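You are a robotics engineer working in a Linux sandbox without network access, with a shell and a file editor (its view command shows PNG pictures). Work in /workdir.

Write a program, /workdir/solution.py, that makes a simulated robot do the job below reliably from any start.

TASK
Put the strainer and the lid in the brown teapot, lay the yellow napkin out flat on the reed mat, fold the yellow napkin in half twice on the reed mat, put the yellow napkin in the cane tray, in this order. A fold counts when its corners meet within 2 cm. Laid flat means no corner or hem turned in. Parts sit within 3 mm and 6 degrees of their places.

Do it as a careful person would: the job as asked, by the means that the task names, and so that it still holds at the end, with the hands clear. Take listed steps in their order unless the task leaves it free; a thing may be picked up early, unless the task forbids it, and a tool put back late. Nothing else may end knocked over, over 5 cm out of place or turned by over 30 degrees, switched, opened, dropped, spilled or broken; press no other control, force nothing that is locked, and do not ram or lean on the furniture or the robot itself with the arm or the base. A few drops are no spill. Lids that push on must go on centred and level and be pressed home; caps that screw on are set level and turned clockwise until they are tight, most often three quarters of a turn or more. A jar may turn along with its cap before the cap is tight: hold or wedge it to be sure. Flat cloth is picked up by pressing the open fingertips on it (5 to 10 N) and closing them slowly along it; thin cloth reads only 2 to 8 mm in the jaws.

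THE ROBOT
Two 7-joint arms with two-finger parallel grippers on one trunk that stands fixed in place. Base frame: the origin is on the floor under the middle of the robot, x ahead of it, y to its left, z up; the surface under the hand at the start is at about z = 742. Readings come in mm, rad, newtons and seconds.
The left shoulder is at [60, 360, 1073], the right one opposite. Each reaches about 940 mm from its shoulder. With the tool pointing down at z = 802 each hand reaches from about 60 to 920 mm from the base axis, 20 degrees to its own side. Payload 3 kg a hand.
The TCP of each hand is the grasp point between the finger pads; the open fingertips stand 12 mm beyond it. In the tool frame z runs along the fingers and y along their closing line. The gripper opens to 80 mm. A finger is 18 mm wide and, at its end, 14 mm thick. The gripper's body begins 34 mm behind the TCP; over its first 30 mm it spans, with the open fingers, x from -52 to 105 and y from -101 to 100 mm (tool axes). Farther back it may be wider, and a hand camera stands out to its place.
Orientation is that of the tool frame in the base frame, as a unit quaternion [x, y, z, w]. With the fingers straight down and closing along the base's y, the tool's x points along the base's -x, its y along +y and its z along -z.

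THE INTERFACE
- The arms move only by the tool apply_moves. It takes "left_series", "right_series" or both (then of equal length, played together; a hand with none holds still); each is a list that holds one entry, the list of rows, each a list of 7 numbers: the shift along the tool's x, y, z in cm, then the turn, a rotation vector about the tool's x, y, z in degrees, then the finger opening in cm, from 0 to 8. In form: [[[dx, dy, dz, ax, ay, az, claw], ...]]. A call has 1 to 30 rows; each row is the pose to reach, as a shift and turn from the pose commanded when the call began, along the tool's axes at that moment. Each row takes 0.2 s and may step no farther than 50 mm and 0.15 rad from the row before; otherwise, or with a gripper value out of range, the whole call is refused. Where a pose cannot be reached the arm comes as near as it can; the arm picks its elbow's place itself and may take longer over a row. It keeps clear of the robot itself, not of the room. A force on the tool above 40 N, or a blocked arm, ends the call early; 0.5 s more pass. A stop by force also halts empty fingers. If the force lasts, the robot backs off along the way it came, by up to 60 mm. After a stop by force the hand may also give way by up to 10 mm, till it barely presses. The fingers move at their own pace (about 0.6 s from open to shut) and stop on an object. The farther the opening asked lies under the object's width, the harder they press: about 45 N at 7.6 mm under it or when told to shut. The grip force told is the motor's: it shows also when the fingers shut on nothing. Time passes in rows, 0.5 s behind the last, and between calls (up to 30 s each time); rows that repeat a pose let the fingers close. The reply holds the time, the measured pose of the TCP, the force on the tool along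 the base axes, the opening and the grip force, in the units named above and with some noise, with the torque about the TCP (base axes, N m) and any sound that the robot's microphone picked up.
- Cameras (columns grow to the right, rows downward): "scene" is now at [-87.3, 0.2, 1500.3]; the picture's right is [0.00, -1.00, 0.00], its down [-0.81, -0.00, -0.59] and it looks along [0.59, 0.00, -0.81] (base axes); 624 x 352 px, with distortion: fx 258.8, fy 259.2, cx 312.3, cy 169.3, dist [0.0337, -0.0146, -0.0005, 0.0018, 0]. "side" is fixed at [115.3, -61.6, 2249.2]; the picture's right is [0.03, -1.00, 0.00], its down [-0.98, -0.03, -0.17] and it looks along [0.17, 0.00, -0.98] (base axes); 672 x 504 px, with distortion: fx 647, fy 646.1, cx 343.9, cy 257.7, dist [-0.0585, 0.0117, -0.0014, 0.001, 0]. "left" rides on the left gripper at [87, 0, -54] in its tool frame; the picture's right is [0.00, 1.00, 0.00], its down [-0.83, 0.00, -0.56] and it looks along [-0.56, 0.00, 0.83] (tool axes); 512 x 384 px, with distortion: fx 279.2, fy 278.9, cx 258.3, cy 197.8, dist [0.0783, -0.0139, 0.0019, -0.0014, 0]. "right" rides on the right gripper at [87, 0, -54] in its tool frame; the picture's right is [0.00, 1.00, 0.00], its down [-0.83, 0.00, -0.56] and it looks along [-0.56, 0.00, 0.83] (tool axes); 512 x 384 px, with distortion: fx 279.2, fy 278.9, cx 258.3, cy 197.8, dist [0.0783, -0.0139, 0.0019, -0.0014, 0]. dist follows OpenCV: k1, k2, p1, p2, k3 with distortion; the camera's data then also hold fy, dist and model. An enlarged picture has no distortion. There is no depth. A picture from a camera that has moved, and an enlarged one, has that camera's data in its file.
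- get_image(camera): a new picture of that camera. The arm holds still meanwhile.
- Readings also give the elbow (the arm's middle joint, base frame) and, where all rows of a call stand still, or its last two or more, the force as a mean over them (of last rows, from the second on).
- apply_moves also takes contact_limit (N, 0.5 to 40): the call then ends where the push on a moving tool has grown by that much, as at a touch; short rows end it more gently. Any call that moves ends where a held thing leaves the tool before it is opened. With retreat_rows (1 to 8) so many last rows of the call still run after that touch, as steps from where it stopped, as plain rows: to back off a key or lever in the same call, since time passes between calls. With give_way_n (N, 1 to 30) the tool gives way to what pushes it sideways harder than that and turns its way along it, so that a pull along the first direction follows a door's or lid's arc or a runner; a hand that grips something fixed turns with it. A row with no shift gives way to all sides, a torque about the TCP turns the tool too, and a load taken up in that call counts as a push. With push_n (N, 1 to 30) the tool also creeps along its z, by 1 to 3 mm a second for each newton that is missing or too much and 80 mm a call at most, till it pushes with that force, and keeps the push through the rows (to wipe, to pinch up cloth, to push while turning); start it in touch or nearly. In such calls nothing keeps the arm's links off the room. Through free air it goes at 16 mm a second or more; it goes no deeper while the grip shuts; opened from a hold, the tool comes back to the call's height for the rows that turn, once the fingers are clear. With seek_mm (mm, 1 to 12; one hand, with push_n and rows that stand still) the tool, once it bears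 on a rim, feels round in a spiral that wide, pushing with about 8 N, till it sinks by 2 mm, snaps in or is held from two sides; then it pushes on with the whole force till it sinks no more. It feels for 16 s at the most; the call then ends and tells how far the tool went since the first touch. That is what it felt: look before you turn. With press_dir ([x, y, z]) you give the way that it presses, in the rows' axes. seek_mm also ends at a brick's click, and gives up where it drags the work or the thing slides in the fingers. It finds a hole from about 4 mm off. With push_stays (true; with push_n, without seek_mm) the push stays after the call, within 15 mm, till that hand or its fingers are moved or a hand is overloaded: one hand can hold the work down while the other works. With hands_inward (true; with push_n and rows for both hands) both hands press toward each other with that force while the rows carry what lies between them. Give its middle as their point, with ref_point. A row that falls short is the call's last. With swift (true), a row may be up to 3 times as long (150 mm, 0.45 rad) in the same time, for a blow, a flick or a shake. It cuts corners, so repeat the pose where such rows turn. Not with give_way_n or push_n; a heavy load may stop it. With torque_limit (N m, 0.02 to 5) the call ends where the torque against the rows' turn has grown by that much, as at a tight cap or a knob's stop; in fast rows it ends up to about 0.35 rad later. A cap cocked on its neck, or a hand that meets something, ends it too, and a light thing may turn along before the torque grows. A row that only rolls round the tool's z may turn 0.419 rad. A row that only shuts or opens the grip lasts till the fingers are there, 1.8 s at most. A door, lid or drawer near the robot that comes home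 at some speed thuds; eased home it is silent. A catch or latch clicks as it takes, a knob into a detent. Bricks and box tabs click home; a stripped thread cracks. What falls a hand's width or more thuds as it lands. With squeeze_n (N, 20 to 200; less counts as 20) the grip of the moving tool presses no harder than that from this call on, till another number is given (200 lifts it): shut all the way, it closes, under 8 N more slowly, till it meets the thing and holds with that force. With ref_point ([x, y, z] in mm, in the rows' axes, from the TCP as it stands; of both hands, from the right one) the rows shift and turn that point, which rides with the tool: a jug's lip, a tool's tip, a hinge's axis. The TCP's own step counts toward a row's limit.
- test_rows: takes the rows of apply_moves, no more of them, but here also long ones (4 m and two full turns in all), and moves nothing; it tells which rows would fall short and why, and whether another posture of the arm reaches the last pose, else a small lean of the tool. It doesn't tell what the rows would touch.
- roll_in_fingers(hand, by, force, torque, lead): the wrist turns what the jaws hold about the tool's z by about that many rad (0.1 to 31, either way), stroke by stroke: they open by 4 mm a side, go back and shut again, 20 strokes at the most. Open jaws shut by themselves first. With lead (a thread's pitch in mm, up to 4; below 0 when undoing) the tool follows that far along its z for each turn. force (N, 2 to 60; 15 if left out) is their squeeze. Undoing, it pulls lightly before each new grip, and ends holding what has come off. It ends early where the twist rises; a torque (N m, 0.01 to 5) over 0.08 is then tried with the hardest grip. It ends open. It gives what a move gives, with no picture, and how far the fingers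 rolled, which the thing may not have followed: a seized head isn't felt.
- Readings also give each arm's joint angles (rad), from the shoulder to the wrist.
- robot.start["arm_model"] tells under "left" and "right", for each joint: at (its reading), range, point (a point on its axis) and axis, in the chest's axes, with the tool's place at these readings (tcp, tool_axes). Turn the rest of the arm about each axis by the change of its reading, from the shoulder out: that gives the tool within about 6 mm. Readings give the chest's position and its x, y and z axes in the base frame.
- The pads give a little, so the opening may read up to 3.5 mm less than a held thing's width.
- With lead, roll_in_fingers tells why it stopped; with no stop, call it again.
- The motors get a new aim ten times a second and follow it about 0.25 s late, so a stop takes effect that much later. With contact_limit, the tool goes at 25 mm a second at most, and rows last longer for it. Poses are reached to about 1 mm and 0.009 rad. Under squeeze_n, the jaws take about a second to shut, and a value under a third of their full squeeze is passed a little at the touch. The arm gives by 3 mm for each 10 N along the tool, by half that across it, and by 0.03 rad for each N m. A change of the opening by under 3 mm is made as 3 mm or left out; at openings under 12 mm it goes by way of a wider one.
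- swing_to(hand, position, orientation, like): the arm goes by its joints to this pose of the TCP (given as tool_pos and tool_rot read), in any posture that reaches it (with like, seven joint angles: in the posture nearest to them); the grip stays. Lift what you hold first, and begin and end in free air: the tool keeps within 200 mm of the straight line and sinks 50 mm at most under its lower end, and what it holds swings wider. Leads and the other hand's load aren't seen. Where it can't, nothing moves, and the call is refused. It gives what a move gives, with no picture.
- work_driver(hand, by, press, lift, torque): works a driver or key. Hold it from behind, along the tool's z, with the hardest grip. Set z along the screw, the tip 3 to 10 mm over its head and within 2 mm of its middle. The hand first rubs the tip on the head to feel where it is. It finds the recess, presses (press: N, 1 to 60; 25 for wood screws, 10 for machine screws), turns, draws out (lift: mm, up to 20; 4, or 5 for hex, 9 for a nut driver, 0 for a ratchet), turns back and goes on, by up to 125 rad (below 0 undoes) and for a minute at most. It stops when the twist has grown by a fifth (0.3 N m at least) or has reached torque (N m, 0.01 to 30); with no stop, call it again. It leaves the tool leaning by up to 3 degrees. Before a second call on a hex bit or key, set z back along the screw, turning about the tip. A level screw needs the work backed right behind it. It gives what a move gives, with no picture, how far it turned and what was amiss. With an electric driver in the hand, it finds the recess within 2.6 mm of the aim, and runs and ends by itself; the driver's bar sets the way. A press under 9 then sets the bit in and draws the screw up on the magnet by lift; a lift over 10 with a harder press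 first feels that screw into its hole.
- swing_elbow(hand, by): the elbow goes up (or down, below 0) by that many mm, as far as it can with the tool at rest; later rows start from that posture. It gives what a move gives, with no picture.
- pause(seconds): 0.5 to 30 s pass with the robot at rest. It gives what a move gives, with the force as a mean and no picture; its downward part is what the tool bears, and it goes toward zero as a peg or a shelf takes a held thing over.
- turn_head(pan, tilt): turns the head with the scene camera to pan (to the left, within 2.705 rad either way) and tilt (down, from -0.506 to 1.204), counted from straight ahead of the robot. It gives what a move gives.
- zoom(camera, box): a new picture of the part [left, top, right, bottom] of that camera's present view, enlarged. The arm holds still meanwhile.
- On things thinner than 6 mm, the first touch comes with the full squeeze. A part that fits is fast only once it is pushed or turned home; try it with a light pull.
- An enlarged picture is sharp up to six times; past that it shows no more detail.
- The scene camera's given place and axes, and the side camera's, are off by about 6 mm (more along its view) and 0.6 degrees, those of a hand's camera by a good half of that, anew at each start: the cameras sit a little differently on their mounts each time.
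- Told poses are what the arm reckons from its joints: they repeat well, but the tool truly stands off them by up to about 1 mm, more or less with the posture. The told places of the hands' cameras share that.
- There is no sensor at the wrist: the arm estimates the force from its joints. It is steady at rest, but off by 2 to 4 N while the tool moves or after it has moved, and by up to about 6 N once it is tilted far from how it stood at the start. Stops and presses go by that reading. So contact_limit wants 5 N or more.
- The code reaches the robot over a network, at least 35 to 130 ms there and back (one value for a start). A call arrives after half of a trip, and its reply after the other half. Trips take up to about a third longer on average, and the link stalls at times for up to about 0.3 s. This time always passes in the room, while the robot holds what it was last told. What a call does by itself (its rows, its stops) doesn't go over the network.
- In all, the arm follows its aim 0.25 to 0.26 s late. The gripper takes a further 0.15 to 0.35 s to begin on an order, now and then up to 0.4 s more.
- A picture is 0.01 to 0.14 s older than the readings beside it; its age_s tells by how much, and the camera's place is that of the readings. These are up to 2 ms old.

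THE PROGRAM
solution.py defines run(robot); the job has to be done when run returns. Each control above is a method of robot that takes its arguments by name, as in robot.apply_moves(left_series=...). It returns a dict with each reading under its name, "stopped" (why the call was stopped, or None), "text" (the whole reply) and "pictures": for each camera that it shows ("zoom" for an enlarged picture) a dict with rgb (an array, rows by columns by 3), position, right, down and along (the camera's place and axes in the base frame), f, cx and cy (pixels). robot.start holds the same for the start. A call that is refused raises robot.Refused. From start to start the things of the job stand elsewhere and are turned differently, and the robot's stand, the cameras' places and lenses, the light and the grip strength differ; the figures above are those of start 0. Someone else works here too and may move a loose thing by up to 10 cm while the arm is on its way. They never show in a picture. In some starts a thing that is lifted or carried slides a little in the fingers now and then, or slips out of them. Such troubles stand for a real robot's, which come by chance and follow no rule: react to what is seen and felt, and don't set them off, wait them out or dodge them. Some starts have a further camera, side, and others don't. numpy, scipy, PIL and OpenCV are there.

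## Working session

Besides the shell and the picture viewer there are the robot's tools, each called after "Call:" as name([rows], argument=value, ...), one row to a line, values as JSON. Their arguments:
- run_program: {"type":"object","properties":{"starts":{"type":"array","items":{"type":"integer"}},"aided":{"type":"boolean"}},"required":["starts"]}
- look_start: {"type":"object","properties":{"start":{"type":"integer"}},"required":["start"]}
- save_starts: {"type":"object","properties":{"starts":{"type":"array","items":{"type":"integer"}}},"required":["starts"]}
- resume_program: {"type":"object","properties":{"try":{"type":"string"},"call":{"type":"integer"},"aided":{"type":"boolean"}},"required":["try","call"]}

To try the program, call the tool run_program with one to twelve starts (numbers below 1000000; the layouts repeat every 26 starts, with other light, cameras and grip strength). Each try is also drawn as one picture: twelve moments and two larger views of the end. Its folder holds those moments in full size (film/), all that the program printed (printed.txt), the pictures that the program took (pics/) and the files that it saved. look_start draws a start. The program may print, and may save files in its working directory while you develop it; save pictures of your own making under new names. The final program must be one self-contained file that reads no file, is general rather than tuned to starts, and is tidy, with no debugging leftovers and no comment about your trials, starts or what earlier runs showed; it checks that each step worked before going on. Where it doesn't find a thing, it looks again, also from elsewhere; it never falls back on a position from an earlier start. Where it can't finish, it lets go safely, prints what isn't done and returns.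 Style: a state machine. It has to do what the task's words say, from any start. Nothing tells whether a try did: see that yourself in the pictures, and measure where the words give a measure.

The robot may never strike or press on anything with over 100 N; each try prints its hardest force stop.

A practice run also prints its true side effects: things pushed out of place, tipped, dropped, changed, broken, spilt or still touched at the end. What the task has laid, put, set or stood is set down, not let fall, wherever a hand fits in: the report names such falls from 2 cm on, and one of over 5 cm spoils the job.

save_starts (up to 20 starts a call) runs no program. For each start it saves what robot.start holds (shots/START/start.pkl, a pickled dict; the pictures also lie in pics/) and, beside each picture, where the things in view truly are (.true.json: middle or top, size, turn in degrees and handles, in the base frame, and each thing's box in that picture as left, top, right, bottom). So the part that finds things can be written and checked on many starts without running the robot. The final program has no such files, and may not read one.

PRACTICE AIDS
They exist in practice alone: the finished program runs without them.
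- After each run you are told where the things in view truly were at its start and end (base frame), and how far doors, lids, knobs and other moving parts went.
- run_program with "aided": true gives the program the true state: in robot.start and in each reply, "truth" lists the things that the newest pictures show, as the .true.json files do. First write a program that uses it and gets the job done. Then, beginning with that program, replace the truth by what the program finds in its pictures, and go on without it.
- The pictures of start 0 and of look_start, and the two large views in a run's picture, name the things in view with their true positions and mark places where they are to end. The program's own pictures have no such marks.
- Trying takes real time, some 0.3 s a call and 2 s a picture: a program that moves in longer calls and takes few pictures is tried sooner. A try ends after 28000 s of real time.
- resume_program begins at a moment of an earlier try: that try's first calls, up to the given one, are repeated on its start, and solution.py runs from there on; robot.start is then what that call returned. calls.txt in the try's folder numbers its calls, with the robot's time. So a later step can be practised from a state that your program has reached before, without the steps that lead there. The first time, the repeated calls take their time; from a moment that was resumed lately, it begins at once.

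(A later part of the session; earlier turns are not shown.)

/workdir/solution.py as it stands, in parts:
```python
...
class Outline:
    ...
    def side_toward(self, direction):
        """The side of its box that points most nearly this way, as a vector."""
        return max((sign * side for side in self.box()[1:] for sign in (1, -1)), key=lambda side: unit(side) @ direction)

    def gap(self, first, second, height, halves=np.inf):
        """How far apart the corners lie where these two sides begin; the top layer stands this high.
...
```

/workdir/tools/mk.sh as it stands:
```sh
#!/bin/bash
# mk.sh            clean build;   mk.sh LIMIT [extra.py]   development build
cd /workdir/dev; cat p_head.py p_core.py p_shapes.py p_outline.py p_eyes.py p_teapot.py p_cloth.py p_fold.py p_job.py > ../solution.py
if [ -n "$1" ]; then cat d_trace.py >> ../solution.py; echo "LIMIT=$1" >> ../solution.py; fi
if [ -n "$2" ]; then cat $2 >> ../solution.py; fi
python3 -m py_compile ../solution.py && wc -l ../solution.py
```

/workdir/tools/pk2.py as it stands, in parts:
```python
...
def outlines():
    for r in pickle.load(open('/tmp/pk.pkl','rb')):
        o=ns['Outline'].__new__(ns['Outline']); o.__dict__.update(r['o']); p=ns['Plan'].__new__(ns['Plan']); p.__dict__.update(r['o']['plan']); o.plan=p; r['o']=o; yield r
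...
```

```bash
cd /workdir/tools; python3 - <<'E'
from pk2 import *
out={'fold_again':[],'stow':[]}
for r in outlines():
    o,Cn=r['o'],r['C']; s=[o.side_toward(c) for c in r['creases']]
    out[r['did']].append((round(min(o.gap(*s,9,263 if r['did']=='stow' else 279),99)),round(np.linalg.norm(Cn[:,None,:2]-Cn[:,:2],axis=-1).max())))
for k,v in out.items(): print(k,' '.join(f'{a}:{b}' for a,b in sorted(v)))
E
cd ..; tools/mk.sh; python3 -m pyflakes solution.py 2>/dev/null; cp solution.py dev_bak_1230/solution_u1.py
```

```text
fold_again 7:11 11:10 11:11 11:13 11:13 12:16 12:17 13:13 13:15 14:9 14:13 14:20 15:10 15:16 15:19 16:10 16:17 17:13 17:20 17:21 18:15 18:16 18:20 18:21 19:12 20:19 22:16 22:18 22:24 23:26 24:27 25:27 25:38 27:15 27:35 28:31 29:27 30:21 30:31 30:40 35:28 39:45 99:110 99:169 99:179 99:208
stow 8:14 10:11 12:7 12:12 12:15 12:20 13:17 14:16 14:17 15:11 15:22 16:9 17:16 17:19 17:19 18:11 18:17 19:15 19:15 19:24 19:25 20:20 20:21 22:17 22:26 23:23 26:24 27:33 28:28 29:21 33:34 36:28 36:34
1775 ../solution.py
```

```bash
cd /workdir; tools/mk.sh 165
```

```text
1890 ../solution.py
```

Call:
run_program(starts=[259,249,221,248,255,257], aided=true)

```text
start 259: the program ran to its end; ended at 176 s after 108 calls; force stops 0; side effects: none; picture: runs/085_start259/film.png
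truly, at the start (base frame, mm): teapot strainer middle [794.0, 28.0, 768.0], turned -100.0 degrees; brown teapot lid middle [895.0, 57.0, 756.0], turned 172.0 degrees; yellow napkin middle [602.0, 105.0, 759.0], its own corners [[505.0, 102.0, 741.0], [543.0, 33.0, 741.0], [682.0, 47.0, 742.0], [584.0, 124.0, 776.0]], 23% lying open; reed mat top [665.0, -270.0, 742.0], turned 0.0 degrees; tea tray top [647.0, -620.0, 745.0], turned -90.0 degrees
truly, at the end (base frame, mm): teapot strainer middle [770.0, -623.0, 808.0], turned -103.0 degrees; brown teapot lid middle [771.0, -624.0, 846.0], turned 173.0 degrees; yellow napkin middle [572.0, 82.0, 751.0], its own corners [[551.0, -35.0, 741.0], [577.0, -45.0, 745.0], [694.0, 152.0, 760.0], [637.0, 106.0, 748.0]], 36% lying open; reed mat top [665.0, -270.0, 742.0], turned 0.0 degrees; tea tray top [647.0, -620.0, 745.0], turned -90.0 degrees; cane tray middle [647.0, -620.0, 751.0], turned -90.0 degrees; brown teapot middle [770.0, -620.0, 785.0], turned -90.0 degrees; small oil dish middle [712.0, 800.0, 751.0], turned -90.0 degrees
steps 2 t 175.9

start 249: the program ran to its end; ended at 178 s after 100 calls; force stops 0; side effects: none; picture: runs/085_start249/film.png
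truly, at the start (base frame, mm): teapot strainer middle [894.0, 250.0, 768.0], turned -127.0 degrees; brown teapot lid middle [786.0, 396.0, 756.0], turned 27.0 degrees; yellow napkin middle [539.0, 369.0, 760.0], its own corners [[458.0, 358.0, 743.0], [535.0, 302.0, 741.0], [657.0, 359.0, 741.0], [482.0, 436.0, 783.0]], 23% lying open; reed mat top [615.0, 30.0, 742.0], turned 0.0 degrees; tea tray top [597.0, -320.0, 745.0], turned -90.0 degrees; cane tray middle [597.0, -320.0, 751.0], turned -90.0 degrees; brown teapot middle [720.0, -320.0, 785.0], turned -90.0 degrees
truly, at the end (base frame, mm): teapot strainer middle [719.0, -326.0, 808.0], turned -125.0 degrees; brown teapot lid middle [718.0, -327.0, 846.0], turned 27.0 degrees; yellow napkin middle [476.0, 44.0, 751.0], its own corners [[586.0, 118.0, 748.0], [461.0, 137.0, 743.0], [451.0, -96.0, 752.0], [541.0, -92.0, 743.0]], 41% lying open; reed mat top [615.0, 30.0, 742.0], turned 0.0 degrees; tea tray top [597.0, -320.0, 745.0], turned -90.0 degrees; brown teapot middle [721.0, -324.0, 785.0], turned -94.0 degrees; cane tray middle [597.0, -320.0, 751.0], turned -90.0 degrees
steps 2 t 177.9

start 221: the program ran to its end; ended at 173 s after 92 calls; force stops 0; side effects: none; picture: runs/085_start221/film.png
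truly, at the start (base frame, mm): teapot strainer middle [784.0, 21.0, 768.0], turned 58.0 degrees; brown teapot lid middle [871.0, 86.0, 756.0], turned -89.0 degrees; yellow napkin middle [630.0, 91.0, 761.0], its own corners [[549.0, 79.0, 744.0], [629.0, 21.0, 741.0], [742.0, 91.0, 741.0], [584.0, 123.0, 755.0]], 21% lying open; reed mat top [665.0, -270.0, 742.0], turned 0.0 degrees; tea tray top [647.0, -620.0, 745.0], turned -90.0 degrees
truly, at the end (base frame, mm): teapot strainer middle [770.0, -623.0, 808.0], turned 58.0 degrees; brown teapot lid middle [769.0, -622.0, 846.0], turned -86.0 degrees; yellow napkin middle [577.0, 117.0, 752.0], its own corners [[590.0, 66.0, 742.0], [638.0, 244.0, 741.0], [523.0, 43.0, 741.0], [663.0, -20.0, 741.0]], 34% lying open; reed mat top [665.0, -270.0, 742.0], turned 0.0 degrees; tea tray top [647.0, -620.0, 745.0], turned -90.0 degrees; cane tray middle [647.0, -620.0, 751.0], turned -90.0 degrees; brown teapot middle [770.0, -621.0, 785.0], turned -90.0 degrees; small oil dish middle [712.0, 800.0, 751.0], turned -90.0 degrees
steps 2 t 172.5

start 248: the program ran to its end; ended at 189 s after 112 calls; force stops 0; side effects: none; picture: runs/085_start248/film.png
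truly, at the start (base frame, mm): teapot strainer middle [752.0, 294.0, 768.0], turned -12.0 degrees; brown teapot lid middle [891.0, 312.0, 756.0], turned -159.0 degrees; yellow napkin middle [546.0, 314.0, 760.0], its own corners [[459.0, 313.0, 741.0], [513.0, 248.0, 741.0], [636.0, 261.0, 748.0], [536.0, 359.0, 774.0]], 22% lying open; reed mat top [615.0, -20.0, 742.0], turned 0.0 degrees; tea tray top [597.0, -370.0, 745.0], turned -90.0 degrees; cane tray middle [597.0, -370.0, 751.0], turned -90.0 degrees; brown teapot middle [720.0, -370.0, 785.0], turned -90.0 degrees
truly, at the end (base frame, mm): teapot strainer middle [721.0, -372.0, 808.0], turned -12.0 degrees; brown teapot lid middle [720.0, -372.0, 846.0], turned -158.0 degrees; yellow napkin middle [582.0, 108.0, 751.0], its own corners [[525.0, 41.0, 749.0], [592.0, -36.0, 744.0], [602.0, 142.0, 743.0], [570.0, 276.0, 740.0]], 50% lying open; reed mat top [615.0, -20.0, 742.0], turned 0.0 degrees; tea tray top [597.0, -370.0, 745.0], turned -90.0 degrees; cane tray middle [597.0, -370.0, 751.0], turned -90.0 degrees; brown teapot middle [721.0, -370.0, 785.0], turned -90.0 degrees
steps 2 t 189.3

start 255: the program ran to its end; ended at 192 s after 113 calls; force stops 0; side effects: none; picture: runs/085_start255/film.png
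truly, at the start (base frame, mm): teapot strainer middle [659.0, 201.0, 768.0], turned 101.0 degrees; brown teapot lid middle [637.0, 369.0, 756.0], turned 126.0 degrees; yellow napkin middle [389.0, 237.0, 756.0], its own corners [[298.0, 250.0, 741.0], [321.0, 169.0, 742.0], [470.0, 173.0, 741.0], [431.0, 331.0, 741.0]], 26% lying open; reed mat top [465.0, -70.0, 742.0], turned 0.0 degrees; tea tray top [447.0, -420.0, 745.0], turned -90.0 degrees; brown teapot middle [570.0, -420.0, 785.0], turned -90.0 degrees
truly, at the end (base frame, mm): teapot strainer middle [570.0, -423.0, 808.0], turned 101.0 degrees; brown teapot lid middle [570.0, -424.0, 846.0], turned 126.0 degrees; yellow napkin middle [510.0, 40.0, 752.0], its own corners [[495.0, -138.0, 743.0], [612.0, -1.0, 755.0], [515.0, 237.0, 752.0], [504.0, -27.0, 743.0]], 37% lying open; reed mat top [465.0, -70.0, 742.0], turned 0.0 degrees; tea tray top [447.0, -420.0, 745.0], turned -90.0 degrees; brown teapot middle [570.0, -420.0, 785.0], turned -90.0 degrees; cane tray middle [447.0, -420.0, 751.0], turned -90.0 degrees
steps 2 t 191.9

start 257: the program ran to its end; ended at 187 s after 111 calls; force stops 0; side effects: none; picture: runs/085_start257/film.png
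truly, at the start (base frame, mm): teapot strainer middle [726.0, 97.0, 768.0], turned 149.0 degrees; brown teapot lid middle [822.0, 150.0, 756.0], turned 92.0 degrees; yellow napkin middle [517.0, 185.0, 761.0], its own corners [[441.0, 194.0, 741.0], [501.0, 117.0, 741.0], [632.0, 175.0, 741.0], [493.0, 278.0, 756.0]], 22% lying open; reed mat top [565.0, -170.0, 742.0], turned 0.0 degrees; tea tray top [547.0, -520.0, 745.0], turned -90.0 degrees; brown teapot middle [670.0, -520.0, 785.0], turned -90.0 degrees; cane tray middle [547.0, -520.0, 751.0], turned -90.0 degrees
truly, at the end (base frame, mm): teapot strainer middle [669.0, -523.0, 808.0], turned 148.0 degrees; brown teapot lid middle [669.0, -524.0, 846.0], turned 92.0 degrees; yellow napkin middle [467.0, -125.0, 749.0], its own corners [[517.0, -96.0, 743.0], [466.0, -286.0, 743.0], [635.0, -110.0, 744.0], [420.0, -7.0, 742.0]], 49% lying open; reed mat top [565.0, -170.0, 742.0], turned 0.0 degrees; tea tray top [547.0, -520.0, 745.0], turned -90.0 degrees; brown teapot middle [670.0, -520.0, 785.0], turned -90.0 degrees; cane tray middle [547.0, -520.0, 751.0], turned -90.0 degrees
steps 2 t 186.8
```

```bash
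cd /workdir; for f in runs/085*/log.txt; do echo $f; grep -h "SWING\|REFUSED\|CRASH\|move True\|STATE spread\|press\|END" $f | cut -c1-170; done; grep -h swing_to -B1 runs/085_start259/calls.txt
```

```text
runs/085_start221/log.txt
[26 55s 99]    SWING left True
[42 79s 150]    SWING right True
[47 86s 164]    SWING right True
[49 88s 167]    SWING left True
[62 116s 216]    SWING left True
[78 141s 261]    SWING right True
[79 141s 262] STATE spread ('rainer', [770.0, -623.0, 808.0], 0) ('ot lid', [769.0, -622.0, 846.0], 0) ('teapot', [770.0, -621.0, 785.0], 0)
[84 153s 284]    press [(1.2, 7.6)]
[92 172s 398] END 2 open 0.34 near 184 all 265 [[590, 66, 742], [638, 244, 741], [523, 43, 741], [663, -20, 741]]
runs/085_start248/log.txt
[26 42s 86]    SWING left True
[42 63s 137]    SWING right True
[58 94s 189]    SWING left True
[86 130s 258]    SWING right True
[87 130s 260] STATE spread ('rainer', [721.0, -372.0, 808.0], 0) ('ot lid', [720.0, -372.0, 846.0], 0) ('teapot', [721.0, -370.0, 785.0], 0)
[92 143s 284]    press [(2.1, 8.7)]
[99 158s 369] STATE spread
[104 170s 390]    press [(0.4, 3.1)]
[112 189s 459] END 2 open 0.5 near 138 all 313 [[525, 41, 749], [592, -36, 744], [602, 142, 743], [570, 276, 740]]
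runs/085_start249/log.txt
[7 13s 23]    SWING left True
[27 52s 101]    SWING left True
[43 74s 148]    SWING right True
[59 100s 193]    SWING left True
[75 121s 238]    SWING right True
[76 121s 239] STATE spread ('rainer', [719.0, -326.0, 808.0], 0) ('ot lid', [718.0, -327.0, 846.0], 0) ('teapot', [721.0, -324.0, 785.0], 0)
[81 134s 265]    press [(1.8, 8.2)]
[88 150s 358] STATE spread
[93 160s 381]    press [(0.5, 6.9), (0.7, 4.9)]
[98 172s 466]    press [(1.7, 9.9), (1.1, 7.0)]
[100 178s 481] END 2 open 0.41 near 127 all 253 [[586, 118, 748], [461, 137, 743], [451, -96, 752], [541, -92, 743]]
runs/085_start255/log.txt
[26 41s 84]    SWING left True
[42 64s 140]    SWING right True
[58 88s 185]    SWING left True
[74 108s 227]    SWING right True
[75 108s 228] STATE spread ('rainer', [570.0, -423.0, 808.0], 0) ('ot lid', [570.0, -424.0, 846.0], 0) ('teapot', [570.0, -420.0, 785.0], 0)
[80 118s 249]    press [(2.3, 25.1)]
[87 134s 345] STATE spread
[92 145s 370]    press [(2.4, 11.0), (0.1, 5.0)]
[97 158s 450]    press [(3.3, 13.1), (0.3, 5.6)]
[98 159s 458] STATE spread
[105 170s 524]    press [(-0.1, 4.9)]
[113 192s 602] END 2 open 0.37 near 257 all 376 [[495, -138, 743], [612, -1, 755], [515, 237, 752], [504, -27, 743]]
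runs/085_start257/log.txt
[26 43s 86]    SWING left True
[34 50s 102]    SWING right True
[53 76s 159]    SWING right True
[69 107s 208]    SWING left True
[85 128s 250]    SWING right True
[86 128s 251] STATE spread ('rainer', [669.0, -523.0, 808.0], 0) ('ot lid', [669.0, -524.0, 846.0], 0) ('teapot', [670.0, -520.0, 785.0], 0)
[91 139s 270]    press [(0.4, 6.7)]
[98 153s 344] STATE spread
[103 167s 370]    press [(0.4, 7.7), (-0.3, 5.2)]
[109 181s 457]    press [(1.0, 9.3), (-0.2, 9.4)]
[111 187s 472] END 2 open 0.49 near 197 all 283 [[517, -96, 743], [466, -286, 743], [635, -110, 744], [420, -7, 742]]
runs/085_start259/log.txt
[9 16s 34]    SWING right True
[11 18s 36]    SWING left True
[26 43s 81]    SWING left True
[41 68s 128]    SWING left True
[57 91s 182]    SWING right True
[62 97s 194]    SWING right True
[64 99s 196]    SWING left True
[66 104s 204]    SWING left False
[78 127s 259]    SWING left True
[94 148s 297]    SWING right True
[95 148s 299] STATE spread ('rainer', [770.0, -623.0, 808.0], 0) ('ot lid', [771.0, -624.0, 846.0], 0) ('teapot', [770.0, -620.0, 785.0], 0)
[100 159s 320]    press [(0.8, 3.4)]
[108 176s 401] END 2 open 0.36 near 74 all 236 [[551, -35, 741], [577, -45, 745], [694, 152, 760], [637, 106, 748]]
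8 14.8 s apply_moves
9 15.7 s swing_to
10 16.9 s apply_moves
11 17.7 s swing_to
--
25 42.2 s apply_moves
26 43.0 s swing_to
--
40 67.4 s apply_moves
41 68.2 s swing_to
--
56 90.0 s apply_moves
57 90.7 s swing_to
--
61 96.2 s apply_moves
62 96.9 s swing_to
63 98.1 s apply_moves
64 98.9 s swing_to
65 99.8 s apply_moves
66 103.8 s swing_to
--
77 124.3 s apply_moves
78 126.7 s swing_to
--
93 147.1 s apply_moves
94 147.8 s swing_to
```

```bash
cd /workdir; tools/mk.sh; cmp solution.py dev_bak_1230/solution_u1.py; rm -rf dev_bak_u1; cp -r dev dev_bak_u1
```

```text
1775 ../solution.py
```

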